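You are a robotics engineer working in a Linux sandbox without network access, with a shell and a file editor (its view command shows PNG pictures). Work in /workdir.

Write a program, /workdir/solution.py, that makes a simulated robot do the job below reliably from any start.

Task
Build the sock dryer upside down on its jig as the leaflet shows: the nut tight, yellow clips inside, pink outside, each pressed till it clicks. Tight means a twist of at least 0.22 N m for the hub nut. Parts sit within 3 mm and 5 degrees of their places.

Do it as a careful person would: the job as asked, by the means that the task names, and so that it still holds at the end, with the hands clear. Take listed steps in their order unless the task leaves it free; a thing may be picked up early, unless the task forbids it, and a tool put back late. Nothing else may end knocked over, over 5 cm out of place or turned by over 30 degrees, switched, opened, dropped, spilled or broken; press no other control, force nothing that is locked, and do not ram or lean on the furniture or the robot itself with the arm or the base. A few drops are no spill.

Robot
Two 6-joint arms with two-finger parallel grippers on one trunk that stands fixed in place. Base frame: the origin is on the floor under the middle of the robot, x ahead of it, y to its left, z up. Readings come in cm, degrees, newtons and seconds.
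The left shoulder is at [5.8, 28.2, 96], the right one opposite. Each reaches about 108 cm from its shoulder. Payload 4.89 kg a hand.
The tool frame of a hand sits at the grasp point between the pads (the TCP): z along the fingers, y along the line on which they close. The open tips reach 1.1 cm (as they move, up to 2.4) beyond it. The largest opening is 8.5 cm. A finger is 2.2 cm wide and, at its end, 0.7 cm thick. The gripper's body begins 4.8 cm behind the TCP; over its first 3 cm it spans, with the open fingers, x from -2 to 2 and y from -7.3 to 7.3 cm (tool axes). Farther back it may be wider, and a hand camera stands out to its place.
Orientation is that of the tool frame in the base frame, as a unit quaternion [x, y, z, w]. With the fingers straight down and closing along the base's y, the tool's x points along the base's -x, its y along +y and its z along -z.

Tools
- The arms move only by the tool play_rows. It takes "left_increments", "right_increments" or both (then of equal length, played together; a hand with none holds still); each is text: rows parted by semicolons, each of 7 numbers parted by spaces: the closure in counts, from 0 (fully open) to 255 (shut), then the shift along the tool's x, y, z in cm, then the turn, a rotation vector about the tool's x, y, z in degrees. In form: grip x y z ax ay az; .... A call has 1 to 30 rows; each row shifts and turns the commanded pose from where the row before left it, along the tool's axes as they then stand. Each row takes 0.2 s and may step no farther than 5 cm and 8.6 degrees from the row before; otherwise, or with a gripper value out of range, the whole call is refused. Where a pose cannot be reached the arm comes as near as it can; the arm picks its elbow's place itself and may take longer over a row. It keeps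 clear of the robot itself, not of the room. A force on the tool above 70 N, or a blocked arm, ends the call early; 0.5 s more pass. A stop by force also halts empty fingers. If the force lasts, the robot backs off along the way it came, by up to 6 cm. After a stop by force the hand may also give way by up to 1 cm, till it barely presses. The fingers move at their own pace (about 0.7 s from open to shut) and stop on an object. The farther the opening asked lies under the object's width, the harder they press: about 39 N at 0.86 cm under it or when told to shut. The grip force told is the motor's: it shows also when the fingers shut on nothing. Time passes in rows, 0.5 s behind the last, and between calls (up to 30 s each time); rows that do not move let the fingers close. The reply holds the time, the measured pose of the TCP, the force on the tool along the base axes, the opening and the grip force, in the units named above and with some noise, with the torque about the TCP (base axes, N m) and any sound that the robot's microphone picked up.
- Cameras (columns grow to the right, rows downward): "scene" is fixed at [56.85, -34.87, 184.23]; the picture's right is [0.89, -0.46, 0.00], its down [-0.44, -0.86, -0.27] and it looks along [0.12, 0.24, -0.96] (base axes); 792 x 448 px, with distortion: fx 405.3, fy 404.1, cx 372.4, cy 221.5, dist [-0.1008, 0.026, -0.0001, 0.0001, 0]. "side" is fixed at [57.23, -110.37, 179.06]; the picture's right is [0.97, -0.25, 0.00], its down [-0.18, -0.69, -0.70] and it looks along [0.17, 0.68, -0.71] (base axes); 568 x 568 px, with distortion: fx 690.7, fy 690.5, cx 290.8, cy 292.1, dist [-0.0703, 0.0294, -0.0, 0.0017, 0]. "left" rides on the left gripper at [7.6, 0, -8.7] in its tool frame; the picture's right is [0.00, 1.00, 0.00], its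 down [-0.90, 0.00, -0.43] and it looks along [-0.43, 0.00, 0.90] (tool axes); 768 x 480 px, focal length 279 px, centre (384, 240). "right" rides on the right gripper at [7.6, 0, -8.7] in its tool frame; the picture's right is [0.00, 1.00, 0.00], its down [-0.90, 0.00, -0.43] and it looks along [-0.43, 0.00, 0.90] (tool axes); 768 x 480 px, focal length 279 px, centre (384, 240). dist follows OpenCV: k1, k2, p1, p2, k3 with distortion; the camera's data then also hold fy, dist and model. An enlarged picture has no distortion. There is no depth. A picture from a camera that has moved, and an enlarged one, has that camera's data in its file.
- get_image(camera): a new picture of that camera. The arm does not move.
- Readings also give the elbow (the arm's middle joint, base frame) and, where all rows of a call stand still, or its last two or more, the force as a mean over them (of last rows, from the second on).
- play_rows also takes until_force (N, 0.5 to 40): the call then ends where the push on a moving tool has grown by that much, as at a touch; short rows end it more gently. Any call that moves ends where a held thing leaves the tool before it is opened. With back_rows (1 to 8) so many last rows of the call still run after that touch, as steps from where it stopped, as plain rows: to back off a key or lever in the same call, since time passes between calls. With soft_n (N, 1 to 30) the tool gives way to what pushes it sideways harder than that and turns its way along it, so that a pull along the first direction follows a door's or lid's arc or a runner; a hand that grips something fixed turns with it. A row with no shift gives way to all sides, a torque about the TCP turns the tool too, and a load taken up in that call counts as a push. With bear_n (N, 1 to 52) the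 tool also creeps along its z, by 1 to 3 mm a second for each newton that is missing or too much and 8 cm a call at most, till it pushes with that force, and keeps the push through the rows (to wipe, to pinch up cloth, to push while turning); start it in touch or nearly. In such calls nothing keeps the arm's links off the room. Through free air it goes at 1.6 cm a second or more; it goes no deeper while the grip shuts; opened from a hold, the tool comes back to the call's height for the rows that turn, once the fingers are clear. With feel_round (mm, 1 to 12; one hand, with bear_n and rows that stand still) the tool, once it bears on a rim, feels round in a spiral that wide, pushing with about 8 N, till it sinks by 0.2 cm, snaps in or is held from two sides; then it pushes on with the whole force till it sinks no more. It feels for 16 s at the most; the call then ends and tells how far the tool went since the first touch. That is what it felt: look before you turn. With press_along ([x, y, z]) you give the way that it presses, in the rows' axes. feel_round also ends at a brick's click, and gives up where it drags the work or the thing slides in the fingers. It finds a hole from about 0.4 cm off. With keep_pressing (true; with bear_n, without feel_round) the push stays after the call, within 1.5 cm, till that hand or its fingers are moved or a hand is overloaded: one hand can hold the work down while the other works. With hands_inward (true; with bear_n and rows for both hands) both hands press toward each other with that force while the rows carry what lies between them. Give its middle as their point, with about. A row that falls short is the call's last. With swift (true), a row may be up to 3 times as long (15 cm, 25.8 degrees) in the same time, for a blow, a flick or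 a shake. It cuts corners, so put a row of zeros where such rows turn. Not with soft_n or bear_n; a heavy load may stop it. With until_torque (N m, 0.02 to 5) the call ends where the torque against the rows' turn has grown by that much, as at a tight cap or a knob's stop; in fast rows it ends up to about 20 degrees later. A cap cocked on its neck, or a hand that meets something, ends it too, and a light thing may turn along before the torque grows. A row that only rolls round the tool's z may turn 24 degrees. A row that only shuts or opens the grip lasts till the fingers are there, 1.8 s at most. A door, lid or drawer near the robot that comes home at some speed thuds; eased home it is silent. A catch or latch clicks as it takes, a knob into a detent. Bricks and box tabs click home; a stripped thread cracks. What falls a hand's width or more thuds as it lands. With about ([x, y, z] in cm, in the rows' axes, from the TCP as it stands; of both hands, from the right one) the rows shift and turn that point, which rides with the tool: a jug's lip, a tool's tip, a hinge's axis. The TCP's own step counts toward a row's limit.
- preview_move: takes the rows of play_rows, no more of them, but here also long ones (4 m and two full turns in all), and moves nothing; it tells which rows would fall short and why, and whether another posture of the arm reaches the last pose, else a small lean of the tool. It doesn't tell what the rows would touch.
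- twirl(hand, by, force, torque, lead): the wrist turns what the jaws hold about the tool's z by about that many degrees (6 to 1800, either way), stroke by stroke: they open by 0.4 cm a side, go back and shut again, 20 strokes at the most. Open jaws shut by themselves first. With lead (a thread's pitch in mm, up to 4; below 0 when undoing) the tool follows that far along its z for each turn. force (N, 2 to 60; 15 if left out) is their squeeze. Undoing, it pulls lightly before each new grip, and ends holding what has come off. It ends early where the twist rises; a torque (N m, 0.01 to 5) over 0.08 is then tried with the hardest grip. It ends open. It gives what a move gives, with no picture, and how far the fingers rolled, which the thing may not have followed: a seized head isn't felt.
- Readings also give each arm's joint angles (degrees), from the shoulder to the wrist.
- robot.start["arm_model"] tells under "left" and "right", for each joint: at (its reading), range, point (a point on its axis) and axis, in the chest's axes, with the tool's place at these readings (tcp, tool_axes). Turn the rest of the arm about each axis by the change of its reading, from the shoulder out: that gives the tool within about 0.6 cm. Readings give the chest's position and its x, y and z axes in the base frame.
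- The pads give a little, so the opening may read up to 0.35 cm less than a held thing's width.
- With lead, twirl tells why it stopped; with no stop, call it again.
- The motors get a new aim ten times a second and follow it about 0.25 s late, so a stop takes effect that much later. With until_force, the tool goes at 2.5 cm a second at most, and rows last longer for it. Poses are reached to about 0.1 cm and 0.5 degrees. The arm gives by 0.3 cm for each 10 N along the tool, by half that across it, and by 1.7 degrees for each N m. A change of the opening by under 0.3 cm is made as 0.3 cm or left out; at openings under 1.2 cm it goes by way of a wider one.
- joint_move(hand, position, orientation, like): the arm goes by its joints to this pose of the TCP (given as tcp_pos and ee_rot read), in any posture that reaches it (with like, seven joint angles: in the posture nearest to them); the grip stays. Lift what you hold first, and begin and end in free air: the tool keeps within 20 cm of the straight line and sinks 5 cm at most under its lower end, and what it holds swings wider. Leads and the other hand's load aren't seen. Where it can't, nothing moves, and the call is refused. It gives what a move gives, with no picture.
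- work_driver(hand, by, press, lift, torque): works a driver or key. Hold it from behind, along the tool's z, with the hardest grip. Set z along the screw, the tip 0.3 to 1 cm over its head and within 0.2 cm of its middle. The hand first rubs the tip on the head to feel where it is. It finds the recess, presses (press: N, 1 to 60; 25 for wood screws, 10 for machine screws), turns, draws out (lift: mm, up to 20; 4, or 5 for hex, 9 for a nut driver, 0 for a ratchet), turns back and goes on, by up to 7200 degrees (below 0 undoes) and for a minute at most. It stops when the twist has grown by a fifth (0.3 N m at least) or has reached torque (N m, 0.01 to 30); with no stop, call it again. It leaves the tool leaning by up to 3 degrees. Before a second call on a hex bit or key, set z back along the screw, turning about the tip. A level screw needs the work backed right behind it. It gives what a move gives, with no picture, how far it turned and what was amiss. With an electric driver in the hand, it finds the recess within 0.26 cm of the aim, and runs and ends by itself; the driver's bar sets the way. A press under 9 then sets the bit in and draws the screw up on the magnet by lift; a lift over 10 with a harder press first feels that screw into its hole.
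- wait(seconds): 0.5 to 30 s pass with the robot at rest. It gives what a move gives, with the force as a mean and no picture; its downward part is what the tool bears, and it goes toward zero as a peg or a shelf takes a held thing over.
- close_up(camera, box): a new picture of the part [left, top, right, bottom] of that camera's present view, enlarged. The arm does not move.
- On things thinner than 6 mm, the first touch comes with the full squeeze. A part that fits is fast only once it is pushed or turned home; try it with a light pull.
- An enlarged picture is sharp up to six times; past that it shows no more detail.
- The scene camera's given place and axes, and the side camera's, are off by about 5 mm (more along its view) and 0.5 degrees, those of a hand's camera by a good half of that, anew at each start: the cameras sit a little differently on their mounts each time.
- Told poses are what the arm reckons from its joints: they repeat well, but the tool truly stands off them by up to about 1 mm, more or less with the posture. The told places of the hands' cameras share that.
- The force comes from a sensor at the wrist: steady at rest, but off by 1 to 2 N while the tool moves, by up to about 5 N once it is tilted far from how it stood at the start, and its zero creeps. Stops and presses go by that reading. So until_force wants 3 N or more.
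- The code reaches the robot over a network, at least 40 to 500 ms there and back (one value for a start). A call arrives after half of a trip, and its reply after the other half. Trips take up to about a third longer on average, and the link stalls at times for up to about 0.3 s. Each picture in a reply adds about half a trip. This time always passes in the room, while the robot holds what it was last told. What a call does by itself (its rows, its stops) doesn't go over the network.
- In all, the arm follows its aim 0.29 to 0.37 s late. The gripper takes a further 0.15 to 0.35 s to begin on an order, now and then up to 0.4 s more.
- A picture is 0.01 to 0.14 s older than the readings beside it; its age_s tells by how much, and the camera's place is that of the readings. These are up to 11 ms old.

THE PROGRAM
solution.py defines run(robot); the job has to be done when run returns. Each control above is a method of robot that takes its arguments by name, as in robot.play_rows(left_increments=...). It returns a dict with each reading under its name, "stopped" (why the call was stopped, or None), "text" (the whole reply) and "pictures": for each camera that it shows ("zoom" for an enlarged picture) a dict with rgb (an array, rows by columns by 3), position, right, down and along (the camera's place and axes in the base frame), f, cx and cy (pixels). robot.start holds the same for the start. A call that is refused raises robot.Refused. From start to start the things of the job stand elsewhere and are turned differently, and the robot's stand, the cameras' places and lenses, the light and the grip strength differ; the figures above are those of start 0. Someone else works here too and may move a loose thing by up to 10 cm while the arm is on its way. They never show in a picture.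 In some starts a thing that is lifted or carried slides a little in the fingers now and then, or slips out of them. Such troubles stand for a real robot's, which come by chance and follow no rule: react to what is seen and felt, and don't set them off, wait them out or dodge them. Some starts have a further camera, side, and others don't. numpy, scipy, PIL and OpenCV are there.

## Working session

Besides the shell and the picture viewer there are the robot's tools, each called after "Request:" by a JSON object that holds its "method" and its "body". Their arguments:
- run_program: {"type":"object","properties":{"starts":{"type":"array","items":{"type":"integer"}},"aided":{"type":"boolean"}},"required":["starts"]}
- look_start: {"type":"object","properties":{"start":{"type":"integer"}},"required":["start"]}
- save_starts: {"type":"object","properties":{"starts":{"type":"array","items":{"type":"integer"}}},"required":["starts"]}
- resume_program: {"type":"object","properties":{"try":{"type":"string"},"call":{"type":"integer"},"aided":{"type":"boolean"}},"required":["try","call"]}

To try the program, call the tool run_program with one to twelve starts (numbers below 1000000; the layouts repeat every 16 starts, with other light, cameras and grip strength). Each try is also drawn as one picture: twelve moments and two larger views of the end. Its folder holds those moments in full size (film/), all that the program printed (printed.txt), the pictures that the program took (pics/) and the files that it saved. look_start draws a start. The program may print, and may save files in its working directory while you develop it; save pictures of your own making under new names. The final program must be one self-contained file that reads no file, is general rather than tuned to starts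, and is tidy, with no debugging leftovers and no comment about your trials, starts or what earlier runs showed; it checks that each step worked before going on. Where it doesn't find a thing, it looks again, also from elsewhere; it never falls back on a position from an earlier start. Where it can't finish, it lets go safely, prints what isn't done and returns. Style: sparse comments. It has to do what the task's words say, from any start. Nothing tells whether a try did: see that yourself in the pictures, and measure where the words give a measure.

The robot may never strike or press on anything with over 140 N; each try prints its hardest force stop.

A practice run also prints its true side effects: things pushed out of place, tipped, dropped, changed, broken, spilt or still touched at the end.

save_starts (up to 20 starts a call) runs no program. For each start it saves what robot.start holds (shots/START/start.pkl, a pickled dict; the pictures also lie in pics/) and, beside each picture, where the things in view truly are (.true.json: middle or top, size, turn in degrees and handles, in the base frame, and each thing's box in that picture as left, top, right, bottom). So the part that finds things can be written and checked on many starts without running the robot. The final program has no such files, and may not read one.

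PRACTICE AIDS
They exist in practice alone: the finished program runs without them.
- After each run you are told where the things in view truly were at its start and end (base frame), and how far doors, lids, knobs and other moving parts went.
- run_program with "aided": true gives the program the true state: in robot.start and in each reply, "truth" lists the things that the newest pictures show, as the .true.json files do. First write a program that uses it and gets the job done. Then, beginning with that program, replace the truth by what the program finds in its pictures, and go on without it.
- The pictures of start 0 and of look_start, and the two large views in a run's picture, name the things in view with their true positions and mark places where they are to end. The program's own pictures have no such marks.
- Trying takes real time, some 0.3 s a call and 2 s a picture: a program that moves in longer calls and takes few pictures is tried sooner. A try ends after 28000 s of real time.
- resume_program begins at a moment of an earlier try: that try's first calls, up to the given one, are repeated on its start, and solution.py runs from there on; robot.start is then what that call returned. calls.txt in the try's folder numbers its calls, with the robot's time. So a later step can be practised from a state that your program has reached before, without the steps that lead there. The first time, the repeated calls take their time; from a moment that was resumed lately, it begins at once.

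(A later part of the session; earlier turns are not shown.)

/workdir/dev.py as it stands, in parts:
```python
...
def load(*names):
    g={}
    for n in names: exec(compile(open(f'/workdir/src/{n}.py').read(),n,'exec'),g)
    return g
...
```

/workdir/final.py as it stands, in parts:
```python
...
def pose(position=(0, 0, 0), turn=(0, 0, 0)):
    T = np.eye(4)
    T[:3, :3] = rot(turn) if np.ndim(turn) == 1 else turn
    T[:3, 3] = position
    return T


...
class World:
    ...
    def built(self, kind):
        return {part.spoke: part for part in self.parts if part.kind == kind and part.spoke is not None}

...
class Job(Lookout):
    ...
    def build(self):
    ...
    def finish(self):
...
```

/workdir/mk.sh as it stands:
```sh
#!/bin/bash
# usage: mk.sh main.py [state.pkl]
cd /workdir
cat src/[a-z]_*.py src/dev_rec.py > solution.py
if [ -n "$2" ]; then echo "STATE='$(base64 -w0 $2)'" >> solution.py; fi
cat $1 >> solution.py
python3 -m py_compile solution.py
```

```bash
cd /workdir && cat src/dev_rec.py; awk '$1>=380' runs/055_start106/calls.txt | awk '{printf "%s:%s:%s ", $1,$2,substr($4,1,5)}' | head -c 5000; echo; ls runs/055_start106/pics | grep png | tail -n 80 | tr '\n' ' '
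```

```text
import pickle, time, traceback
np.set_printoptions(suppress=True, linewidth=200, precision=3)
_log = open('log.txt', 'w')
def wrap(a): return (a + 180.0) % 360.0 - 180.0
def dbg(*a):
    _log.write(' '.join(str(round(float(v), 3)) if isinstance(v, (float, np.floating)) else str(v) for v in a) + '\n'); _log.flush()
class Rec:
    def __init__(s, robot):
        s._r = robot; s.start = robot.start; s.Refused = robot.Refused; s.log = []; s.n = 0
    def __getattr__(s, n):
        f = getattr(s._r, n)
        def g(**k):
            r = f(**k); s.n += 1
            s.log.append((n, k, {a: b for a, b in r.items()}))
            if 'truth' in r: s.truth = r['truth']
            extra = [l for l in r['text'].split('\n') if not l.startswith(('left_', 'right_', 'chest', 't: ', 'taken', 'truth')) and 'joints allow' not in l and 'times; it has' not in l]
            h = 'left' if 'left_increments' in k or k.get('hand') == 'left' else 'right'
            if 't' in r:
                dbg('   #%d' % s.n, n[:5], h[0], 't', r['t'], r[h + '_tcp_pos'], 'F', r[h + '_wrist_force'], 'M', r[h + '_ft_torque'], 'w', r[h + '_gripper_width'], r[h + '_grasp_force'], {a: b for a, b in k.items() if 'incr' not in a and a != 'hand'} or '', extra or '')
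            else: dbg('   #%d' % s.n, n, k.get('camera'))
            return r
        return g
    def save(s): pickle.dump((s.start, s.log), open('log.pkl', 'wb'))
def truth_of(robot, kind, T):
    tr = getattr(robot, '__dict__', {}).get('truth')
    if not tr: return ''
    things = tr['things'] if isinstance(tr, dict) else tr
    mid = Part(kind, T).middle()
    c = [x for x in things if kind in x['name']]
    if not c: return 'T:none'
    x = min(c, key=lambda x: np.linalg.norm(mid - x['centre']))
    return 'T:est-true %s yaw %.1f tilt %.1f/%s' % ((mid - x['centre']).round(2), wrap(2 * (yaw_of(T) - x['yaw'])) / 2, lean_of(T), x['tilt'])
def checkpoint(job):
    import copy
    r = job.robot; job.robot = None
    for h in job.hands: h.robot = None
    d = {k: v for k, v in job.__dict__.items() if k not in ('hands', 'parts', 'overview')}
    d['parts'] = [dict(p.__dict__) for p in job.parts]
    d['hands'] = [{**h.__dict__, 'part': job.parts.index(h.part) if h.part else None} for h in job.hands]
    pickle.dump(d, open('state_%d.pkl' % r.n, 'wb'))
    job.robot = r
    for h in job.hands: h.robot = r
    dbg('checkpoint', r.n)
def restore(robot, blob):
    import base64
    d = pickle.loads(base64.b64decode(blob)); job = Job.__new__(Job); job.last_seen = {}; job.overview = None; job.__dict__.update(d); job.doubts = []; job.swings = []; job.tried = []; job.puzzles = 0; job.fumbled = False; job.straight_with = d.get("straight_with", 0); job.robot = robot
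    job.parts = []
    for x in d['parts']:
        p = Part.__new__(Part); p.fallen = False; p.__dict__.update(x); job.parts.append(p)
    job.hands = []
    for x in d['hands']:
        h = Hand.__new__(Hand); h.__dict__.update(x); h.robot = robot; h.part = None if x['part'] is None else job.parts[x['part']]; job.hands.append(h)
    for h in job.hands: h.read(robot.start)
    job.overview = View(robot.get_image(camera='scene')['pictures']['scene']); job.overview.camera = job.scene_shift @ job.overview.told
    return job
def run(robot):
    robot = Rec(robot)
    try: main(robot)
    except SystemExit: print('exit')
    except Exception: dbg(traceback.format_exc()); print(traceback.format_exc()[-300:])
    robot.save()
380:860.6:play_ 381:861.9:play_ 382:868.7:play_ 383:869.6:play_ 384:869.7:close 385:875.2:play_ 386:875.3:close 387:876.3:play_ 388:878.7:play_ 389:878.8:close 390:880.6:play_ 391:881.7:play_ 392:886.6:play_ 393:886.7:get_i 394:886.8:close 395:888.0:play_ 396:889.1:play_ 397:890.9:play_ 398:894.6:play_ 399:895.8:play_ 400:896.9:play_ 401:898.0:play_ 402:899.1:play_ 403:900.3:play_ 404:902.2:play_ 405:903.9:play_ 406:907.5:play_ 407:907.6:close 408:908.6:play_ 409:911.0:play_ 410:911.1:close 411:912.2:wait 412:913.5:play_ 413:914.6:wait 414:919.6:play_ 415:919.6:close 416:920.2:get_i 417:926.0:play_ 418:926.1:close 419:927.0:play_ 420:929.5:play_ 421:929.5:close 422:930.6:wait 423:932.0:play_ 424:933.0:wait 425:938.0:play_ 426:938.0:close 427:938.6:get_i 428:944.4:play_ 429:944.5:close 430:945.5:play_ 431:947.9:play_ 432:948.0:close 433:949.1:wait 434:950.4:play_ 435:951.5:wait 436:956.4:play_ 437:956.5:close 438:957.1:get_i 439:962.9:play_ 440:962.9:close 441:963.9:play_ 442:966.3:play_ 443:966.4:close 444:967.5:wait 445:968.8:play_ 446:969.9:wait 447:974.8:play_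 448:974.9:close 449:975.5:get_i 450:981.3:play_ 451:981.4:close 452:982.3:play_ 453:984.7:play_ 454:984.8:close 455:985.9:wait 456:987.2:play_ 457:988.3:wait 458:993.2:play_ 459:993.3:close 460:994.0:get_i 461:999.8:play_ 462:999.9:close 463:1000.9:play_ 464:1003.4:play_ 465:1003.4:close 466:1004.5:wait 467:1005.8:play_ 468:1006.9:wait 469:1011.9:play_ 470:1011.9:close 471:1012.6:get_i 472:1018.4:play_ 473:1018.5:close 474:1019.5:play_ 475:1022.0:play_ 476:1022.0:close 477:1023.1:wait 478:1024.5:play_ 479:1025.5:wait 480:1030.5:play_ 481:1030.6:close 482:1031.2:get_i 483:1037.0:play_ 484:1037.1:close 485:1038.1:play_ 486:1040.7:play_ 487:1040.7:close 488:1041.9:wait 489:1043.2:play_ 490:1044.3:wait 491:1049.2:play_ 492:1049.3:close 493:1049.9:get_i 494:1055.8:play_ 495:1055.9:close 496:1056.8:play_ 497:1059.3:play_ 498:1059.4:close 499:1060.5:wait 500:1061.8:play_ 501:1062.9:wait 502:1067.8:play_ 503:1067.9:close 504:1068.5:get_i 505:1074.4:play_ 506:1074.5:close 507:1075.4:play_ 508:1077.9:play_ 509:1078.0:close 510:1079.1:wait 511:1080.4:play_ 512:1081.5:wait 513:1086.4:play_ 514:1086.5:close 515:1087.1:get_i 516:1092.9:play_ 517:1093.0:close 518:1094.0:play_ 519:1096.4:play_ 520:1096.5:close 521:1097.6:wait 522:1098.9:play_ 523:1100.0:wait 524:1104.9:play_ 525:1105.0:close 526:1105.7:get_i 527:1111.5:play_ 528:1111.6:close 529:1112.6:play_ 530:1115.0:play_ 531:1115.1:close 532:1116.2:wait 533:1117.5:play_ 534:1118.6:wait 535:1123.6:play_ 536:1123.6:close 537:1124.3:get_i 538:1130.1:play_ 539:1130.2:close 540:1131.2:play_ 541:1133.7:play_ 542:1133.7:close 543:1134.8:wait 544:1136.2:play_ 545:1137.2:wait 546:1142.1:play_ 547:1142.2:close 548:1142.9:get_i 549:1148.7:play_ 550:1148.8:close 551:1149.8:play_ 552:1152.3:play_ 553:1152.3:close 554:1153.5:wait 555:1154.8:play_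 556:1155.9:wait 557:1160.8:play_ 558:1160.8:close 559:1161.5:get_i 560:1167.3:play_ 561:1167.4:close 562:1168.4:play_ 563:1170.8:play_ 564:1170.9:close 565:1172.0:wait 566:1173.3:play_ 567:1174.4:wait 568:1179.5:play_ 569:1179.6:close 570:1180.2:get_i 571:1186.0:play_ 572:1186.1:close 573:1187.1:play_ 574:1189.6:play_ 575:1189.6:close 576:1190.8:wait 577:1192.1:play_ 578:1193.1:wait 579:1198.1:play_ 580:1198.3:close 581:1198.9:get_i 582:1204.7:play_ 583:1204.7:close 584:1205.7:play_ 585:1208.1:play_ 586:1208.2:close 587:1209.3:wait 588:1210.6:play_ 589:1211.7:wait 590:1216.6:play_ 591:1216.7:close 592:1217.3:get_i 593:1223.1:play_ 594:1223.2:close 595:1224.2:play_ 596:1226.6:play_ 597:1226.7:close 598:1227.8:wait 599:1229.1:play_ 600:1230.2:wait 601:1235.1:play_ 602:1235.2:close 603:1235.9:get_i 604:1241.9:play_ 605:1242.1:close 606:1243.0:play_ 607:1245.5:play_ 608:1245.6:close 609:1246.7:wait 610:1248.1:play_ 611:1249.2:wait 612:1254.1:play_ 613:1254.2:close 614:1254.8:get_i 615:1260.6:play_ 616:1260.7:close 617:1261.6:play_ 618:1264.1:play_ 619:1264.1:close 620:1265.2:wait 621:1266.6:play_ 622:1271.5:play_ 623:1272.6:wait 
439_left.png 440_zoom.png 454_zoom.png 457_zoom.png 462_zoom.png 463_scene.png 465_zoom.png 468_zoom.png 473_zoom.png 474_scene.png 476_zoom.png 479_zoom.png 484_zoom.png 485_scene.png 487_zoom.png 490_zoom.png 495_zoom.png 496_scene.png 498_zoom.png 501_zoom.png 506_zoom.png 507_scene.png 509_zoom.png 512_zoom.png 517_zoom.png 518_scene.png 520_zoom.png 523_zoom.png 528_zoom.png 529_scene.png 531_zoom.png 534_zoom.png 539_zoom.png 540_scene.png 542_zoom.png 545_zoom.png 550_zoom.png 551_scene.png 553_zoom.png 556_zoom.png 561_zoom.png 562_scene.png 564_zoom.png 567_zoom.png 572_zoom.png 573_scene.png 575_zoom.png 578_zoom.png 583_zoom.png 584_scene.png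 586_zoom.png 589_zoom.png 594_zoom.png 595_scene.png 597_zoom.png 600_zoom.png 605_zoom.png 606_scene.png 608_zoom.png 611_zoom.png 616_zoom.png 617_scene.png 619_zoom.png 622_zoom.png 627_zoom.png 628_scene.png 630_zoom.png 633_zoom.png 638_zoom.png 639_scene.png 641_zoom.png 644_zoom.png 649_zoom.png 650_scene.png 652_zoom.png 655_zoom.png 660_zoom.png 661_scene.png 663_zoom.png 666_zoom.png 
```

```bash
cd /workdir && cat > mont.py <<'E'
import sys,cv2,numpy as np,glob,os
d=sys.argv[1];w=int(os.environ.get('W',420));cols=int(os.environ.get('C',3))
ims=[]
for n in sys.argv[2:]:
    for f in sorted(glob.glob(f'{d}/pics/{int(n):03d}_*.png')):
        im=cv2.imread(f);h=int(w*0.625);im=cv2.resize(im,(w,int(w*im.shape[0]/im.shape[1])),interpolation=cv2.INTER_AREA)
        c=np.zeros((max(h,1),w,3),np.uint8);im=im if im.shape[0]<=h else cv2.resize(im,(int(w*h/im.shape[0]),h),interpolation=cv2.INTER_AREA);c[:im.shape[0],:im.shape[1]]=im
        cv2.putText(c,os.path.basename(f)[:-4],(3,14),0,0.5,(0,255,255),1);ims.append(c)
while len(ims)%cols: ims.append(ims[0]*0)
cv2.imwrite('v/m.png',np.vstack([np.hstack(ims[i:i+cols]) for i in range(0,len(ims),cols)]))
E
ls runs/055_start106/pics | grep png | tail -n 100 | head -22 | tr '\n' ' '; W=640 C=2 python3 mont.py runs/055_start106 454 457 465 468
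```

```text
264_zoom.png 276_zoom.png 286_zoom.png 296_zoom.png 305_zoom.png 315_zoom.png 327_zoom.png 338_zoom.png 350_zoom.png 361_zoom.png 362_scene.png 363_zoom.png 374_zoom.png 386_zoom.png 397_zoom.png 409_zoom.png 418_zoom.png 430_zoom.png 432_zoom.png 435_zoom.png 439_left.png 440_zoom.png 
```

View /workdir/v/m.png

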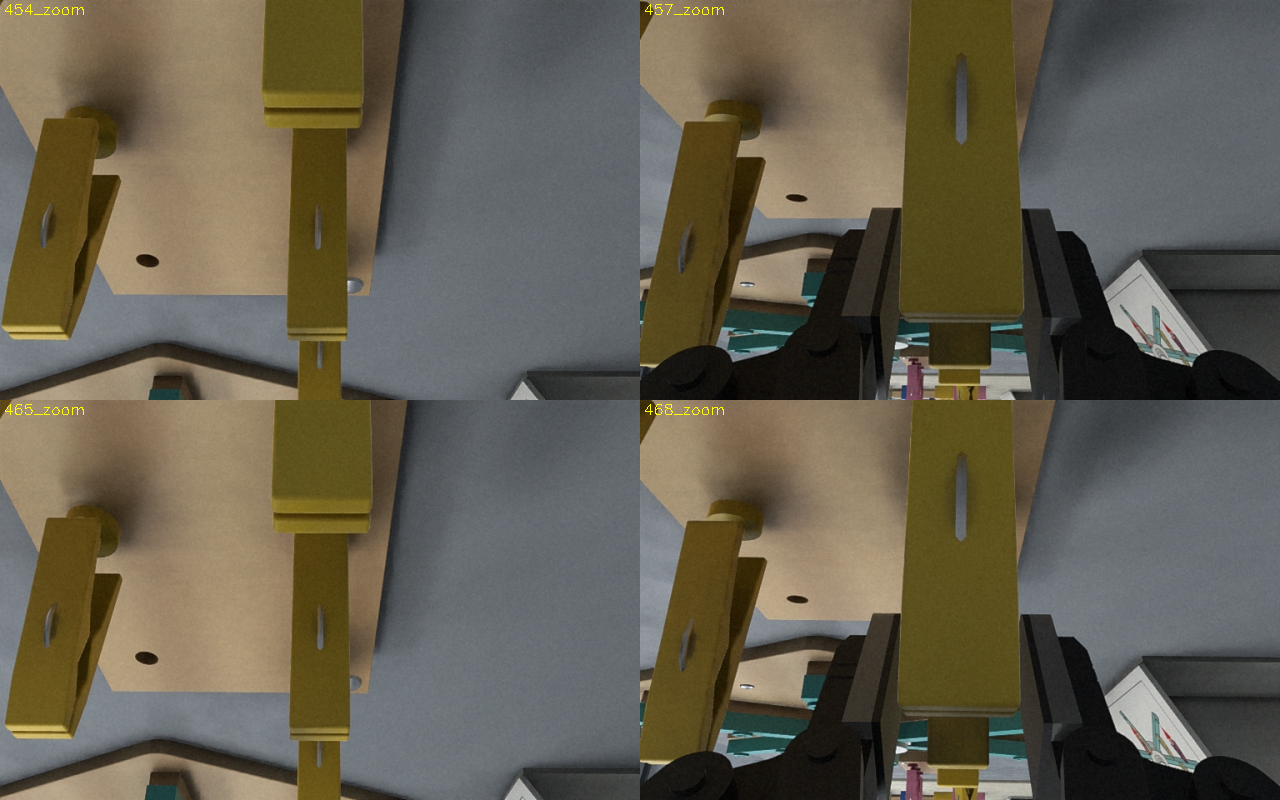

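```bash
cd /workdir && python3 - <<'E'
import glob,json,os
for f in sorted(glob.glob('runs/055_start113/pics/*.json'),key=lambda f:int(os.path.basename(f).split('_')[0]))[:190]:
    j=json.load(open(f))
    print(os.path.basename(f)[:-5],[round(v) for v in j.get('position',[])], end='; ')
E
echo; awk '$1>=150 && $1<=330' runs/055_start113/calls.txt | awk '{printf "%s:%d:%s ", $1,$2,substr($4,1,2)}'
```

```text
000_left [48, 31, 110]; 000_scene [51, -18, 187]; 000_side [54, 66, 168]; 000_right [48, -8, 115]; 003_scene [51, -18, 187]; 006_left [82, -3, 99]; 008_left [73, 5, 99]; 011_left [82, 12, 99]; 013_left [77, 3, 92]; 017_right [82, 4, 99]; 020_right [73, -3, 99]; 023_right [82, -11, 99]; 025_right [77, -2, 92]; 028_scene [51, -18, 187]; 031_zoom [69, -24, 98]; 033_zoom [66, -16, 88]; 037_zoom [66, -16, 85]; 040_zoom [66, -16, 87]; 043_right [84, 0, 89]; 044_zoom [84, 0, 89]; 051_zoom [84, 0, 90]; 054_zoom [85, -44, 98]; 056_zoom [84, -43, 88]; 060_zoom [84, -43, 85]; 063_zoom [84, -43, 87]; 066_right [83, -13, 89]; 067_zoom [83, -13, 89]; 074_zoom [83, -13, 90]; 077_zoom [86, -16, 93]; 079_zoom [100, -13, 90]; 083_zoom [100, -13, 87]; 086_zoom [100, -13, 89]; 089_right [74, -4, 91]; 090_zoom [74, -4, 91]; 097_zoom [73, -4, 92]; 101_zoom [67, 21, 98]; 104_zoom [63, 13, 88]; 110_scene [51, -18, 187]; 112_zoom [70, 28, 98]; 115_zoom [66, 20, 88]; 118_zoom [66, 20, 85]; 121_zoom [66, 20, 87]; 124_left [83, 0, 90]; 125_zoom [83, 0, 90]; 131_zoom [83, 0, 90]; 134_zoom [91, 44, 97]; 136_zoom [100, 34, 88]; 139_zoom [100, 34, 85]; 143_zoom [100, 34, 87]; 150_zoom [86, 50, 98]; 152_zoom [97, 50, 87]; 155_zoom [97, 50, 84]; 159_zoom [97, 50, 85]; 161_left [86, 2, 88]; 162_zoom [86, 2, 88]; 169_zoom [86, 2, 88]; 171_zoom [92, 35, 97]; 173_zoom [89, 34, 87]; 176_zoom [90, 34, 84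]; 180_zoom [90, 34, 86]; 187_zoom [86, 50, 98]; 189_zoom [90, 60, 87]; 192_zoom [90, 59, 84]; 195_zoom [90, 59, 86]; 198_left [83, 2, 88]; 199_zoom [83, 2, 88]; 205_zoom [83, 1, 88]; 207_zoom [89, 24, 97]; 210_zoom [90, 19, 88]; 213_zoom [90, 20, 84]; 216_zoom [90, 20, 86]; 223_zoom [72, 23, 99]; 225_zoom [69, 22, 89]; 228_zoom [69, 22, 86]; 232_zoom [69, 22, 87]; 234_zoom [77, 5, 91]; 243_zoom [76, -1, 92]; 297_zoom [51, -18, 187]; 309_zoom [51, -18, 187]; 319_zoom [51, -18, 187]; 331_zoom [51, -18, 187]; 333_zoom [91, 37, 91]; 336_zoom [91, 36, 87]; 340_left [83, 1, 90]; 341_zoom [83, 1, 90]; 352_zoom [85, 18, 92]; 355_zoom [85, 18, 88]; 359_left [84, 1, 91]; 360_zoom [84, 1, 91]; 371_zoom [85, 24, 93]; 374_zoom [85, 23, 88]; 378_left [84, 1, 91]; 379_zoom [84, 1, 91]; 392_zoom [91, 24, 92]; 395_zoom [91, 23, 88]; 399_left [83, 1, 91]; 400_zoom [83, 1, 91]; 413_zoom [85, 29, 92]; 416_zoom [85, 29, 88]; 421_left [83, 1, 91]; 422_zoom [83, 1, 91]; 433_left [83, 1, 91]; 434_zoom [83, 1, 91]; 446_left [83, 1, 91]; 447_zoom [83, 1, 91]; 464_zoom [51, -18, 187]; 466_right [65, -15, 98]; 468_zoom [76, -18, 99]; 470_zoom [62, -16, 99]; 472_zoom [70, -4, 99]; 475_scene [51, -18, 187]; 477_zoom [69, -4, 92]; 483_right [67, -8, 91]; 484_zoom [67, -8, 91]; 493_right [67, -8, 91]; 494_zoom [67, -8, 91]; 539_zoom [67, -8, 93]; 543_zoom [51, -18, 187]; 544_scene [51, -18, 187]; 546_right [71, -6, 98]; 548_zoom [86, -15, 99]; 550_zoom [71, -12, 99]; 552_zoom [79, 0, 99]; 554_zoom [69, -8, 89]; 564_zoom [73, -17, 93]; 571_right [75, 23, 80]; 572_zoom [75, 23, 80]; 582_zoom [51, -18, 187]; 584_left [81, 33, 98]; 586_zoom [89, 25, 99]; 588_zoom [78, 34, 99]; 590_zoom [91, 40, 99]; 592_scene [51, -18, 187]; 594_zoom [89, 26, 94]; 600_left [68, 10, 91]; 601_zoom [68, 10, 91]; 612_zoom [91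, 29, 92]; 615_zoom [91, 29, 88]; 620_left [83, 1, 91]; 621_zoom [83, 1, 91]; 667_zoom [83, 1, 94]; 672_zoom [91, -14, 88]; 675_zoom [90, -13, 83]; 679_right [86, 3, 89]; 680_zoom [86, 3, 89]; 693_zoom [85, -36, 90]; 696_zoom [85, -35, 85]; 700_right [87, -1, 90]; 701_zoom [87, -1, 90]; 714_zoom [85, -40, 92]; 717_zoom [85, -39, 88]; 721_right [83, -5, 91]; 722_zoom [83, -5, 91]; 733_zoom [91, -41, 90]; 736_zoom [90, -41, 85]; 740_right [83, 5, 90]; 741_zoom [83, 5, 90]; 752_zoom [85, -45, 92]; 755_zoom [85, -45, 88]; 759_right [78, 4, 91]; 760_zoom [78, 4, 91]; 772_zoom [90, -45, 92]; 775_zoom [91, -45, 88]; 779_right [62, -11, 91]; 780_zoom [62, -11, 91]; 805_zoom [51, -18, 187]; 807_right [66, -8, 98]; 809_zoom [73, -15, 99]; 811_zoom [59, -14, 99]; 813_zoom [66, -1, 99]; 815_scene [51, -18, 187]; 817_zoom [54, -10, 83]; 823_right [81, -29, 93]; 824_zoom [81, -29, 93]; 830_zoom [81, -28, 95]; 832_zoom [78, -31, 92]; 835_zoom [78, -31, 88]; 839_right [62, -10, 91]; 840_zoom [62, -10, 91]; 876_zoom [51, -18, 187]; 878_right [66, -8, 97]; 880_zoom [74, -8, 99]; 882_zoom [60, -8, 99]; 884_zoom [66, 5, 99]; 886_scene [51, -18, 187]; 888_zoom [60, -6, 91]; 899_zoom [56, -13, 83]; 905_left [80, -25, 93]; 906_zoom [80, -25, 93]; 914_zoom [80, -25, 96]; 
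150:249:pl 151:249:cl 152:253:pl 153:255:pl 154:257:pl 155:258:pl 156:262:pl 157:262:cl 158:266:pl 159:267:cl 160:268:pl 161:269:pl 162:269:cl 163:271:pl 164:272:pl 165:272:cl 166:277:pl 167:278:ge 168:278:cl 169:279:pl 170:280:pl 171:283:pl 172:284:pl 173:286:pl 174:286:cl 175:290:pl 176:290:cl 177:293:pl 178:293:cl 179:295:pl 180:297:pl 181:297:cl 182:298:pl 183:300:pl 184:300:cl 185:307:pl 186:308:pl 187:310:pl 188:311:pl 189:317:pl 190:317:cl 191:319:pl 192:319:cl 193:320:pl 194:322:pl 195:323:cl 196:325:pl 197:326:pl 198:326:cl 199:329:pl 200:329:cl 201:331:pl 202:332:pl 203:333:pl 204:361:tw 205:363:pl 206:364:pl 207:366:pl 208:366:cl 209:367:pl 210:369:pl 211:383:tw 212:384:pl 213:385:wa 214:387:pl 215:388:pl 216:389:pl 217:390:pl 218:391:pl 219:392:pl 220:393:pl 221:394:pl 222:395:pl 223:396:pl 224:397:pl 225:397:pl 226:398:pl 227:399:pl 228:400:pl 229:401:pl 230:402:pl 231:403:pl 232:404:pl 233:405:pl 234:406:pl 235:407:pl 236:408:pl 237:409:pl 238:409:pl 239:410:pl 240:411:pl 241:412:pl 242:413:pl 243:414:pl 244:415:pl 245:416:pl 246:417:pl 247:418:pl 248:419:pl 249:420:pl 250:420:pl 251:421:pl 252:422:pl 253:423:pl 254:424:pl 255:425:pl 256:427:pl 257:428:pl 258:434:pl 259:434:cl 260:441:pl 261:442:pl 262:443:pl 263:445:pl 264:447:pl 265:449:pl 266:450:pl 267:452:pl 268:459:pl 269:460:pl 270:460:cl 271:465:pl 272:466:pl 273:468:pl 274:470:pl 275:472:pl 276:473:pl 277:474:pl 278:479:pl 279:479:cl 280:487:pl 281:488:pl 282:489:pl 283:491:pl 284:492:pl 285:494:pl 286:495:pl 287:497:pl 288:504:pl 289:505:pl 290:505:cl 291:510:pl 292:511:cl 293:512:pl 294:514:pl 295:514:cl 296:516:pl 297:517:pl 298:520:pl 299:520:ge 300:520:cl 301:522:pl 302:523:pl 303:525:pl 304:527:pl 305:528:pl 306:529:pl 307:531:pl 308:532:pl 309:537:pl 310:537:cl 311:538:pl 312:541:pl 313:541:cl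 314:543:pl 315:544:pl 316:548:pl 317:548:ge 318:548:cl 319:550:pl 320:551:pl 321:554:pl 322:555:pl 323:556:pl 324:557:pl 325:559:pl 326:561:pl 327:564:pl 328:564:cl 329:565:pl 330:568:pl 
```

```bash
cd /workdir && W=420 C=3 python3 mont.py runs/055_start113 86 89 90 97 124 125 131 162 205 234 243 297
```

```text
(no output)
```

View /workdir/v/m.png

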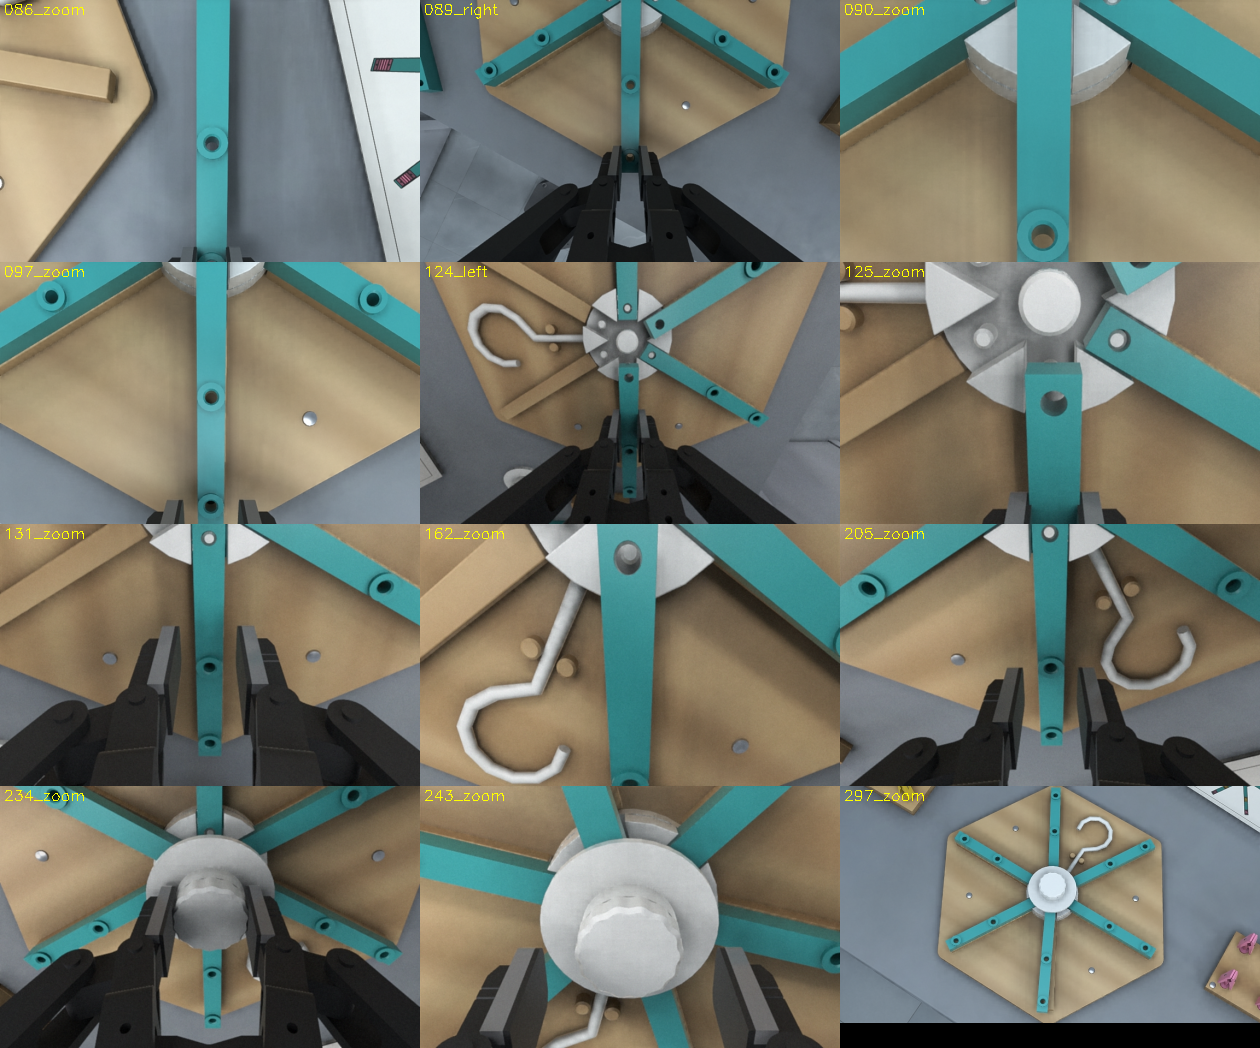

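```bash
cd /workdir && cp -r src src_bak12 && grep -n "checkpoint\|dbg(" src/[a-z]_*.py | cut -c1-170; cat > t11.py <<'E'
def main(robot):
    job=Job(robot)
    old=job.add_clip
    def add(kind):
        if job.built('yellow') or job.built('nut')[0].pose[2,3]>77.2 or len(job.swings)>90: raise SystemExit
        old(kind)
    job.add_clip=add
    job.build();job.finish()
E
./mk.sh t11.py
```

```text
src/b_search.py:186:    dbg("collars", face, np.round(ripples[face], 2))
src/f_look.py:80:                dbg("jig seen", place[:3, 3], yaw_of(place), fit.share(OUTLINE))
src/f_look.py:96:                dbg("block seen", place[:3, 3], yaw_of(place), fit.share())
src/f_look.py:115:        dbg("fixtures", self.jig[:3, 3], self.leaflet is not None and (self.leaflet[:2, 3], yaw_of(self.leaflet)), [(b[:2, 3], yaw_of(b)) for b in self.
src/f_look.py:130:        dbg("calib", fit.x, fit.share(), fit.share(OUTLINE), fit.share(SLOT), fit.share(PIN))
src/f_look.py:160:                dbg("  listed", part.kind, part.middle(), yaw_of(part.pose), score) if part.kind in ("arm", "nut") else 0
src/f_look.py:187:        dbg("locate", part.kind, [(p[:2, 3], round(yaw_of(p)), [round(f.share(t), 2) for t in (OUTLINE, END, HOLE, BORE)]) for p, f in fits])
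src/f_look.py:199:        dbg("inspect", kind, spot, fit and (place[:3], fit.share(), len(fit.good), truth_of(self.robot, kind, place)))
src/f_look.py:212:        dbg("settled", part.pose[:3, 3] - place[:3, 3], truth_of(self.robot, kind, part.pose))
src/f_look.py:225:            dbg("spots", kind, place, spots)
src/f_look.py:242:        dbg("measure", part.kind, fit.x, fit.share(), len(fit.good), truth_of(self.robot, part.kind, place))
src/f_look.py:254:        dbg("held", kind, fit.x, fit.share(), len(fit.good), truth_of(self.robot, kind, place))
src/f_look.py:261:            dbg("slid", slid[1].share(), len(slid[1].good), (inv(contact) @ slid[0] @ inv(before) @ contact)[:3, 3], turn_between(contact, slid[0] @ inv
src/f_look.py:264:                dbg("SLID")
src/f_look.py:274:        dbg("jig", fit.x, [round(fit.share(t), 2) for t in (OUTLINE, RIB, SLOT, PIN)])
src/f_look.py:285:        dbg("base", fit.x, [round(fit.share(t), 2) for t in (OUTLINE, END, BORE)], len(fit.good))
src/f_look.py:312:        dbg("dryer", fit.x, np.array([fit.good[fit.owners == k].mean() for k in range(8)]), (inv(self.jig) @ jig)[:3, 3])
src/g_job.py:43:        dbg("plan", kind, cost, choice[1].side, choice[2] is not None and (choice[2][:3, 3], choice[2][:3, 0], choice[2][:3, 2], choice[3][0][:3, 3], choi
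src/g_job.py:128:        dbg("roomy", widest)
src/g_job.py:141:        dbg("rake" if step.any() else "lift_out", hand.side, step, hand.opening, (inv(part.pose) @ T)[:3])
src/g_job.py:202:        dbg("off", self.offset(hand, seat))
src/g_job.py:205:        dbg("off", self.offset(hand, seat))
src/g_job.py:218:            dbg("stir", radius, self.offset(hand, seat))
src/g_job.py:248:        dbg("seated", (inv(seat) @ part.pose)[:3, 3], turn_between(seat, part.pose))
src/g_job.py:301:        dbg("off", self.offset(hand, place))
src/g_job.py:323:        dbg("nut", fit.x, fit.share(), place[:3, 3] - seat[:3, 3], truth_of(self.robot, "nut", place))
src/g_job.py:345:        dbg("tight", peak)
src/g_job.py:390:            dbg("pressed", hand.push(), start[2, 3] - hand.pose[2, 3], hand.heard)
src/g_job.py:406:        dbg("misses", np.array([misses[s] for s in SPOKES]))
src/g_job.py:463:        checkpoint(self)
src/g_job.py:498:                checkpoint(self)
src/g_job.py:501:                dbg(traceback.format_exc()) if isinstance(trouble, ValueError) else 0
src/g_job.py:502:                dbg("TROUBLE", trouble)
```

Request:
{"method": "run_program", "body": {"starts": [106,113], "aided": true}}

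```text
start 106: the program ran to its end; ended at 48 s after 22 calls; force stops 0; side effects: none; picture: runs/056_start106/film.png
truly, at the start (base frame, cm): dryer arm middle [66.9, 12.9, 74.7], turned 83.0 degrees; dryer arm middle [71.9, -39.5, 74.7], turned 96.0 degrees; dryer arm middle [71.0, 20.7, 74.7], turned 88.0 degrees; dryer arm middle [70.6, -24.8, 74.7], turned -18.0 degrees; dryer arm middle [99.6, 11.3, 74.7], turned 3.0 degrees; dryer arm middle [102.6, -53.9, 74.7], turned 0.0 degrees; hub nut middle [78.3, 22.0, 75.2], turned -88.0 degrees; yellow sock clip middle [85.0, 28.0, 78.0], turned -90.0 degrees; yellow sock clip middle [85.0, 22.5, 78.0], turned -90.0 degrees; yellow sock clip middle [85.0, 17.0, 78.0], turned -90.0 degrees; yellow sock clip middle [90.6, 28.0, 78.0], turned -90.0 degrees; yellow sock clip middle [90.6, 22.5, 78.0], turned -90.0 degrees; yellow sock clip middle [90.6, 17.0, 78.0], turned -90.0 degrees; pink sock clip middle [85.0, -35.0, 78.0], turned -90.0 degrees; pink sock clip middle [85.0, -40.5, 78.0], turned -90.0 degrees; pink sock clip middle [85.0, -46.0, 78.0], turned -90.0 degrees
truly, at the end (base frame, cm): dryer arm middle [66.9, 12.9, 74.7], turned 83.0 degrees; dryer arm middle [71.9, -39.5, 74.7], turned 96.0 degrees; dryer arm middle [71.0, 20.7, 74.7], turned 88.0 degrees; dryer arm middle [70.6, -24.8, 74.7], turned -18.0 degrees; dryer arm middle [99.6, 11.3, 74.7], turned 3.0 degrees; dryer arm middle [102.6, -53.9, 74.7], turned 0.0 degrees; hub nut middle [78.3, 22.0, 75.2], turned -88.0 degrees; yellow sock clip middle [85.0, 28.0, 78.0], turned -90.0 degrees; yellow sock clip middle [85.0, 22.5, 78.0], turned -90.0 degrees; yellow sock clip middle [85.0, 17.0, 78.0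], turned -90.0 degrees; yellow sock clip middle [90.6, 28.0, 78.0], turned -90.0 degrees; yellow sock clip middle [90.6, 22.5, 78.0], turned -90.0 degrees; yellow sock clip middle [90.6, 17.0, 78.0], turned -90.0 degrees; pink sock clip middle [85.0, -35.0, 78.0], turned -90.0 degrees; pink sock clip middle [85.0, -40.5, 78.0], turned -90.0 degrees; pink sock clip middle [85.0, -46.0, 78.0], turned -90.0 degrees
 "solution.py", line 2180, in main
    job.build();job.finish()
    ~~~~~~~~~^^
  File "solution.py", line 2096, in build
    except (Trouble, ValueError, self.robot.Refused) as trouble:
                                 ^^^^^^^^^^^^^^^^^^
AttributeError: 'NoneType' object has no attribute 'Refused'

start 113: the program ran to its end; ended at 49 s after 22 calls; force stops 0; side effects: none; picture: runs/056_start113/film.png
truly, at the start (base frame, cm): dryer arm middle [70.6, 19.6, 74.7], turned 38.0 degrees; dryer arm middle [73.7, -22.8, 74.7], turned -44.0 degrees; dryer arm middle [101.2, 44.1, 74.7], turned 94.0 degrees; dryer arm middle [100.8, -11.3, 74.7], turned -111.0 degrees; dryer arm middle [101.9, 33.9, 74.7], turned -180.0 degrees; dryer arm middle [89.0, -43.5, 74.7], turned 171.0 degrees; hub nut middle [99.0, 22.1, 75.2], turned 127.0 degrees; yellow sock clip middle [85.0, 38.0, 78.0], turned -90.0 degrees; yellow sock clip middle [85.0, 32.5, 78.0], turned -90.0 degrees; yellow sock clip middle [85.0, 27.0, 78.0], turned -90.0 degrees; yellow sock clip middle [90.6, 38.0, 78.0], turned -90.0 degrees; yellow sock clip middle [90.6, 32.5, 78.0], turned -90.0 degrees; yellow sock clip middle [90.6, 27.0, 78.0], turned -90.0 degrees; pink sock clip middle [85.0, -25.0, 78.0], turned -90.0 degrees; pink sock clip middle [85.0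, -30.5, 78.0], turned -90.0 degrees; pink sock clip middle [85.0, -36.0, 78.0], turned -90.0 degrees
truly, at the end (base frame, cm): dryer arm middle [70.6, 19.6, 74.7], turned 38.0 degrees; dryer arm middle [73.7, -22.8, 74.7], turned -44.0 degrees; dryer arm middle [101.2, 44.1, 74.7], turned 94.0 degrees; dryer arm middle [100.8, -11.3, 74.7], turned -111.0 degrees; dryer arm middle [101.9, 33.9, 74.7], turned -180.0 degrees; dryer arm middle [89.0, -43.5, 74.7], turned 171.0 degrees; hub nut middle [99.0, 22.1, 75.2], turned 127.0 degrees; yellow sock clip middle [85.0, 38.0, 78.0], turned -90.0 degrees; yellow sock clip middle [85.0, 32.5, 78.0], turned -90.0 degrees; yellow sock clip middle [85.0, 27.0, 78.0], turned -90.0 degrees; yellow sock clip middle [90.6, 38.0, 78.0], turned -90.0 degrees; yellow sock clip middle [90.6, 32.5, 78.0], turned -90.0 degrees; yellow sock clip middle [90.6, 27.0, 78.0], turned -90.0 degrees; pink sock clip middle [85.0, -25.0, 78.0], turned -90.0 degrees; pink sock clip middle [85.0, -30.5, 78.0], turned -90.0 degrees; pink sock clip middle [85.0, -36.0, 78.0], turned -90.0 degrees
 "solution.py", line 2180, in main
    job.build();job.finish()
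    ~~~~~~~~~^^
  File "solution.py", line 2096, in build
    except (Trouble, ValueError, self.robot.Refused) as trouble:
                                 ^^^^^^^^^^^^^^^^^^
AttributeError: 'NoneType' object has no attribute 'Refused'
```

```bash
cd /workdir && cat > t11.py <<'E'
class J(Job):
    def add_clip(self,kind):
        if self.built('yellow'): raise SystemExit
        Job.add_clip(self,kind)
def main(robot):
    job=J(robot)
    job.build();job.finish()
E
./mk.sh t11.py
```

```text
(no output)
```

Request:
{"method": "run_program", "body": {"starts": [106,113], "aided": true}}

```text
start 106: the program ran to its end; ended at 632 s after 280 calls; force stops 0; side effects: none; picture: runs/057_start106/film.png
truly, at the start (base frame, cm): dryer arm middle [66.9, 12.9, 74.7], turned 83.0 degrees; dryer arm middle [71.9, -39.5, 74.7], turned 96.0 degrees; dryer arm middle [71.0, 20.7, 74.7], turned 88.0 degrees; dryer arm middle [70.6, -24.8, 74.7], turned -18.0 degrees; dryer arm middle [99.6, 11.3, 74.7], turned 3.0 degrees; dryer arm middle [102.6, -53.9, 74.7], turned 0.0 degrees; hub nut middle [78.3, 22.0, 75.2], turned -88.0 degrees; yellow sock clip middle [85.0, 28.0, 78.0], turned -90.0 degrees; yellow sock clip middle [85.0, 22.5, 78.0], turned -90.0 degrees; yellow sock clip middle [85.0, 17.0, 78.0], turned -90.0 degrees; yellow sock clip middle [90.6, 28.0, 78.0], turned -90.0 degrees; yellow sock clip middle [90.6, 22.5, 78.0], turned -90.0 degrees; yellow sock clip middle [90.6, 17.0, 78.0], turned -90.0 degrees; pink sock clip middle [85.0, -35.0, 78.0], turned -90.0 degrees; pink sock clip middle [85.0, -40.5, 78.0], turned -90.0 degrees; pink sock clip middle [85.0, -46.0, 78.0], turned -90.0 degrees
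truly, at the end (base frame, cm): dryer arm middle [83.4, -0.3, 76.3], turned 90.0 degrees; dryer arm middle [83.3, -17.8, 76.3], turned -91.0 degrees; dryer arm middle [75.8, -4.5, 76.3], turned 149.0 degrees; dryer arm middle [75.7, -13.3, 76.3], turned -151.0 degrees; dryer arm middle [91.0, -4.7, 76.3], turned 30.0 degrees; dryer arm middle [90.9, -13.5, 76.3], turned -31.0 degrees; hub nut middle [83.4, -9.0, 78.0], turned -40.0 degrees; yellow sock clip middle [85.0, 28.0, 78.0], turned -90.0 degrees; yellow sock clip middle [85.0, 22.5, 78.0], turned -90.0 degrees; yellow sock clip middle [91.3, -4.6, 79.4], turned -150.0 degrees; yellow sock clip middle [90.6, 28.0, 78.0], turned -90.0 degrees; yellow sock clip middle [90.6, 22.5, 78.0], turned -90.0 degrees; yellow sock clip middle [90.6, 17.0, 78.0], turned -90.0 degrees; pink sock clip middle [85.0, -35.0, 78.0], turned -90.0 degrees; pink sock clip middle [85.0, -40.5, 78.0], turned -90.0 degrees; pink sock clip middle [85.0, -46.0, 78.0], turned -90.0 degrees
exit

start 113: the program ran to its end; ended at 597 s after 264 calls; force stops 0; side effects: none; picture: runs/057_start113/film.png
truly, at the start (base frame, cm): dryer arm middle [70.6, 19.6, 74.7], turned 38.0 degrees; dryer arm middle [73.7, -22.8, 74.7], turned -44.0 degrees; dryer arm middle [101.2, 44.1, 74.7], turned 94.0 degrees; dryer arm middle [100.8, -11.3, 74.7], turned -111.0 degrees; dryer arm middle [101.9, 33.9, 74.7], turned -180.0 degrees; dryer arm middle [89.0, -43.5, 74.7], turned 171.0 degrees; hub nut middle [99.0, 22.1, 75.2], turned 127.0 degrees; yellow sock clip middle [85.0, 38.0, 78.0], turned -90.0 degrees; yellow sock clip middle [85.0, 32.5, 78.0], turned -90.0 degrees; yellow sock clip middle [85.0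, 27.0, 78.0], turned -90.0 degrees; yellow sock clip middle [90.6, 38.0, 78.0], turned -90.0 degrees; yellow sock clip middle [90.6, 32.5, 78.0], turned -90.0 degrees; yellow sock clip middle [90.6, 27.0, 78.0], turned -90.0 degrees; pink sock clip middle [85.0, -25.0, 78.0], turned -90.0 degrees; pink sock clip middle [85.0, -30.5, 78.0], turned -90.0 degrees; pink sock clip middle [85.0, -36.0, 78.0], turned -90.0 degrees
truly, at the end (base frame, cm): dryer arm middle [83.4, 9.8, 76.3], turned 90.0 degrees; dryer arm middle [75.8, 5.5, 76.3], turned 149.0 degrees; dryer arm middle [91.0, 5.3, 76.3], turned 30.0 degrees; dryer arm middle [75.7, -3.3, 76.3], turned -150.0 degrees; dryer arm middle [90.9, -3.4, 76.3], turned -30.0 degrees; dryer arm middle [83.3, -7.7, 76.3], turned -90.0 degrees; hub nut middle [83.3, 1.1, 78.0], turned -100.0 degrees; yellow sock clip middle [85.0, 38.0, 78.0], turned -90.0 degrees; yellow sock clip middle [85.0, 32.5, 78.0], turned -90.0 degrees; yellow sock clip middle [85.0, 27.0, 78.0], turned -90.0 degrees; yellow sock clip middle [90.6, 38.0, 78.0], turned -90.0 degrees; yellow sock clip middle [90.6, 32.5, 78.0], turned -90.0 degrees; yellow sock clip middle [91.3, 5.5, 79.4], turned -150.0 degrees; pink sock clip middle [85.0, -25.0, 78.0], turned -90.0 degrees; pink sock clip middle [85.0, -30.5, 78.0], turned -90.0 degrees; pink sock clip middle [85.0, -36.0, 78.0], turned -90.0 degrees
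exit
```

```bash
cd /workdir && grep -E "^(plan|off|stir|seated|held|jig |TROUBLE|SLID)" runs/057_start113/log.txt | sed -n 1,40p | cut -c1-190; grep -E "^(dryer|misses|tight|nut)" runs/057_start106/log.txt | cut -c1-200;  W=420 C=3 python3 mont.py runs/055_start106 264 276 286 296 305 361
```

```text
jig seen [83.503  0.696 74.005] -0.041 0.938
plan arm 2.655 right (array([4.   , 0.   , 2.559]), array([-1.,  0.,  0.]), array([ 0.,  0., -1.]), array([81.155,  2.194, 75.605]), 150)
held arm [0.014 0.047 0.032 0.106 0.184 0.137] 1.0 112 T:est-true [-0.04 -0.02 -0.01] yaw 0.0 tilt 0.3/0
held arm [ 0.006 -0.017 -0.001  0.208  0.325 -0.014] 0.833 174 T:est-true [-0.18  0.09 -0.02] yaw 0.4 tilt 0.2/1
jig [-0.022  0.057 -0.006 -0.064  0.008  0.002] [0.98, 0.7, 0.82, 0.74]
off [-0.011  0.062  1.42 ]
off [-0.007  0.06   1.187]
stir 0.07 [ 0.084 -0.057  0.414]
stir 0.13 [ 0.083 -0.05   0.067]
seated [ 0.086 -0.017 -0.011] [-0.     0.023 -0.202]
plan arm 5.197 right (array([4.   , 0.   , 2.559]), array([ 1., -0.,  0.]), array([ 0.,  0., -1.]), array([83.154, -1.252, 75.605]), -90)
held arm [ 0.055  0.036 -0.004 -0.143  0.699  0.169] 0.969 98 T:est-true [0.01 0.07 0.04] yaw 0.3 tilt 0.6/0
held arm [ 0.004  0.007 -0.012 -0.076 -0.005 -0.021] 0.924 225 T:est-true [-0.1   0.21 -0.03] yaw 0.1 tilt 0.3/1
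jig [ 0.002  0.053 -0.031  0.008 -0.004  0.041] [1.0, 0.65, 0.41, 0.2]
off [-0.027 -0.022  1.331]
off [-0.042 -0.007 -0.002]
seated [-0.18  -0.096 -0.016] [ 0.    -0.024  0.347]
plan arm 7.646 right (array([13.119,  0.   ,  2.79 ]), array([-0.94 ,  0.   ,  0.342]), array([-0.342,  0.   , -0.94 ]), array([81.16 , -0.106, 75.605]), -150)
held arm [-0.098  0.041  0.054  0.13   0.489 -0.201] 0.96 100 T:est-true [-0.18 -0.02  0.03] yaw -0.3 tilt 0.5/1
held arm [ 0.074 -0.003  0.034 -0.023 -0.744  0.017] 0.73 204 T:est-true [-0.23  0.04 -0.  ] yaw 0.2 tilt 1.0/1
SLID
jig [-0.03  -0.042 -0.001  0.024  0.014  0.145] [0.87, 0.02, 0.5, 0.0]
off [ 0.049 -0.084  1.378]
off [0.048 0.054 0.105]
seated [ 0.034 -0.161  0.003] [-0.     0.002  0.005]
plan arm 2.059 left (array([4.   , 0.   , 2.559]), array([-1.,  0.,  0.]), array([ 0.,  0., -1.]), array([83.324,  3.242, 75.606]), 90)
held arm [ 0.042 -0.05   0.018  0.171  0.194  0.134] 0.946 112 T:est-true [ 0.12 -0.07 -0.04] yaw -0.5 tilt 0.3/0
held arm [-0.013 -0.005  0.011 -0.051  0.251 -0.075] 0.947 169 T:est-true [0.1  0.02 0.04] yaw -0.2 tilt 0.1/0
jig [-0.034  0.049 -0.005 -0.008 -0.074 -0.308] [0.84, 0.32, 0.87, 0.4]
off [-0.037 -0.035  1.397]
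off [ 0.017 -0.056  0.054]
seated [-0.138 -0.023  0.003] [-0.     0.016 -0.112]
plan arm 7.023 left (array([4.   , 0.376, 2.901]), array([-1.,  0.,  0.]), array([ 0.   , -0.208, -0.978]), array([96.866, 49.93 , 74.012]), None)
held arm [ 0.109 -0.099 -0.07   0.75  -0.18  -0.07 ] 0.805 128 T:est-true [ 0.13  0.06 -0.06] yaw 0.2 tilt 11.0/2
plan arm 5.513 left (array([9.386, 0.   , 2.713]), array([-0.985,  0.   , -0.174]), array([ 0.174,  0.   , -0.985]), array([85.315,  2.09 , 75.606]), 30)
held arm [ 0.052 -0.051 -0.021 -0.104  0.411 -0.168] 0.869 153 T:est-true [-0.01 -0.04  0.02] yaw 0.3 tilt 0.3/0
held arm [-0.007 -0.004  0.001  0.226 -0.16   0.   ] 0.952 230 T:est-true [ 0.1  -0.03 -0.04] yaw -0.1 tilt 0.6/1
jig [-0.001 -0.036 -0.02   0.028  0.025  0.193] [0.95, 0.26, 0.43, 0.44]
off [0.044 0.015 1.444]
off [-0.061  0.075  0.056]
nut [-0.029  0.051 -0.304 -0.218  0.037 -0.   ] 0.768 [-0.029  0.051  1.039] T:est-true [-0.04 -0.02  0.04] yaw 68.0 tilt 0.2/0
nut [ 0.032 -0.022  0.027 -0.206  0.03   0.   ] 0.849 [ 0.032 -0.022  0.666] T:est-true [-0.07  0.01  0.06] yaw 68.0 tilt 0.2/0
nut [ 0.014  0.053 -0.008 -0.305  0.137  0.   ] 0.909 [0.014 0.053 0.258] T:est-true [-0.09 -0.01  0.05] yaw 67.0 tilt 0.3/0
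tight 0.43
dryer [-0.03   0.046 -0.803  0.162  1.291 -1.979  1.648  0.12  -1.19 ] [0.946 0.617 0.73  0.984 0.773 0.689 0.881 0.714] [ 0.053 -0.005 -0.208]
misses [-0.117  0.104 -0.664  0.097 -0.211 -0.442]
dryer [-0.059  0.001  0.354  0.139  1.25  -0.624  1.711  0.127 -1.266] [0.973 0.596 0.698 0.944 0.758 0.689 0.865 0.746] [ 0.054 -0.005 -0.21 ]
misses [ 0.153  0.423 -0.016  0.434  0.06  -0.213]
dryer [-0.044  0.018 -0.512  0.152  1.282 -0.612  0.685  0.125 -1.217] [0.946 0.617 0.746 0.976 0.758 0.682 0.857 0.746] [ 0.053 -0.004 -0.209]
misses [-0.062  0.191 -0.26  -0.02  -0.149 -0.404]
dryer [-0.041 -0.035  0.668  0.176  1.218 -0.758  0.461  0.022 -1.355] [0.959 0.649 0.722 0.944 0.742 0.689 0.865 0.706] [ 0.053 -0.004 -0.21 ]
misses [ 0.201  0.479  0.058  0.283  0.137 -0.174]
dryer [ 0.059 -0.024 -0.066  0.197  0.179 -0.699  0.55   0.076 -1.276] [0.959 0.641 0.722 0.944 0.758 0.697 0.849 0.698] [ 0.054 -0.005 -0.21 ]
misses [-0.025 -0.037 -0.178  0.153  0.058 -0.287]
dryer [ 0.017 -0.063  0.915  0.145  0.147 -0.709  0.546 -0.082 -0.917] [0.959 0.638 0.714 0.952 0.735 0.697 0.865 0.746] [ 0.053 -0.005 -0.21 ]
misses [ 0.205  0.251  0.127  0.419  0.236 -0.01 ]
dryer [ 0.022 -0.061  0.171  0.162  0.221 -0.655 -1.001 -0.034 -0.903] [0.973 0.638 0.714 0.96  0.758 0.674 0.857 0.714] [ 0.053 -0.005 -0.21 ]
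misses [ 0.015  0.07  -0.057 -0.11   0.059 -0.195]
```

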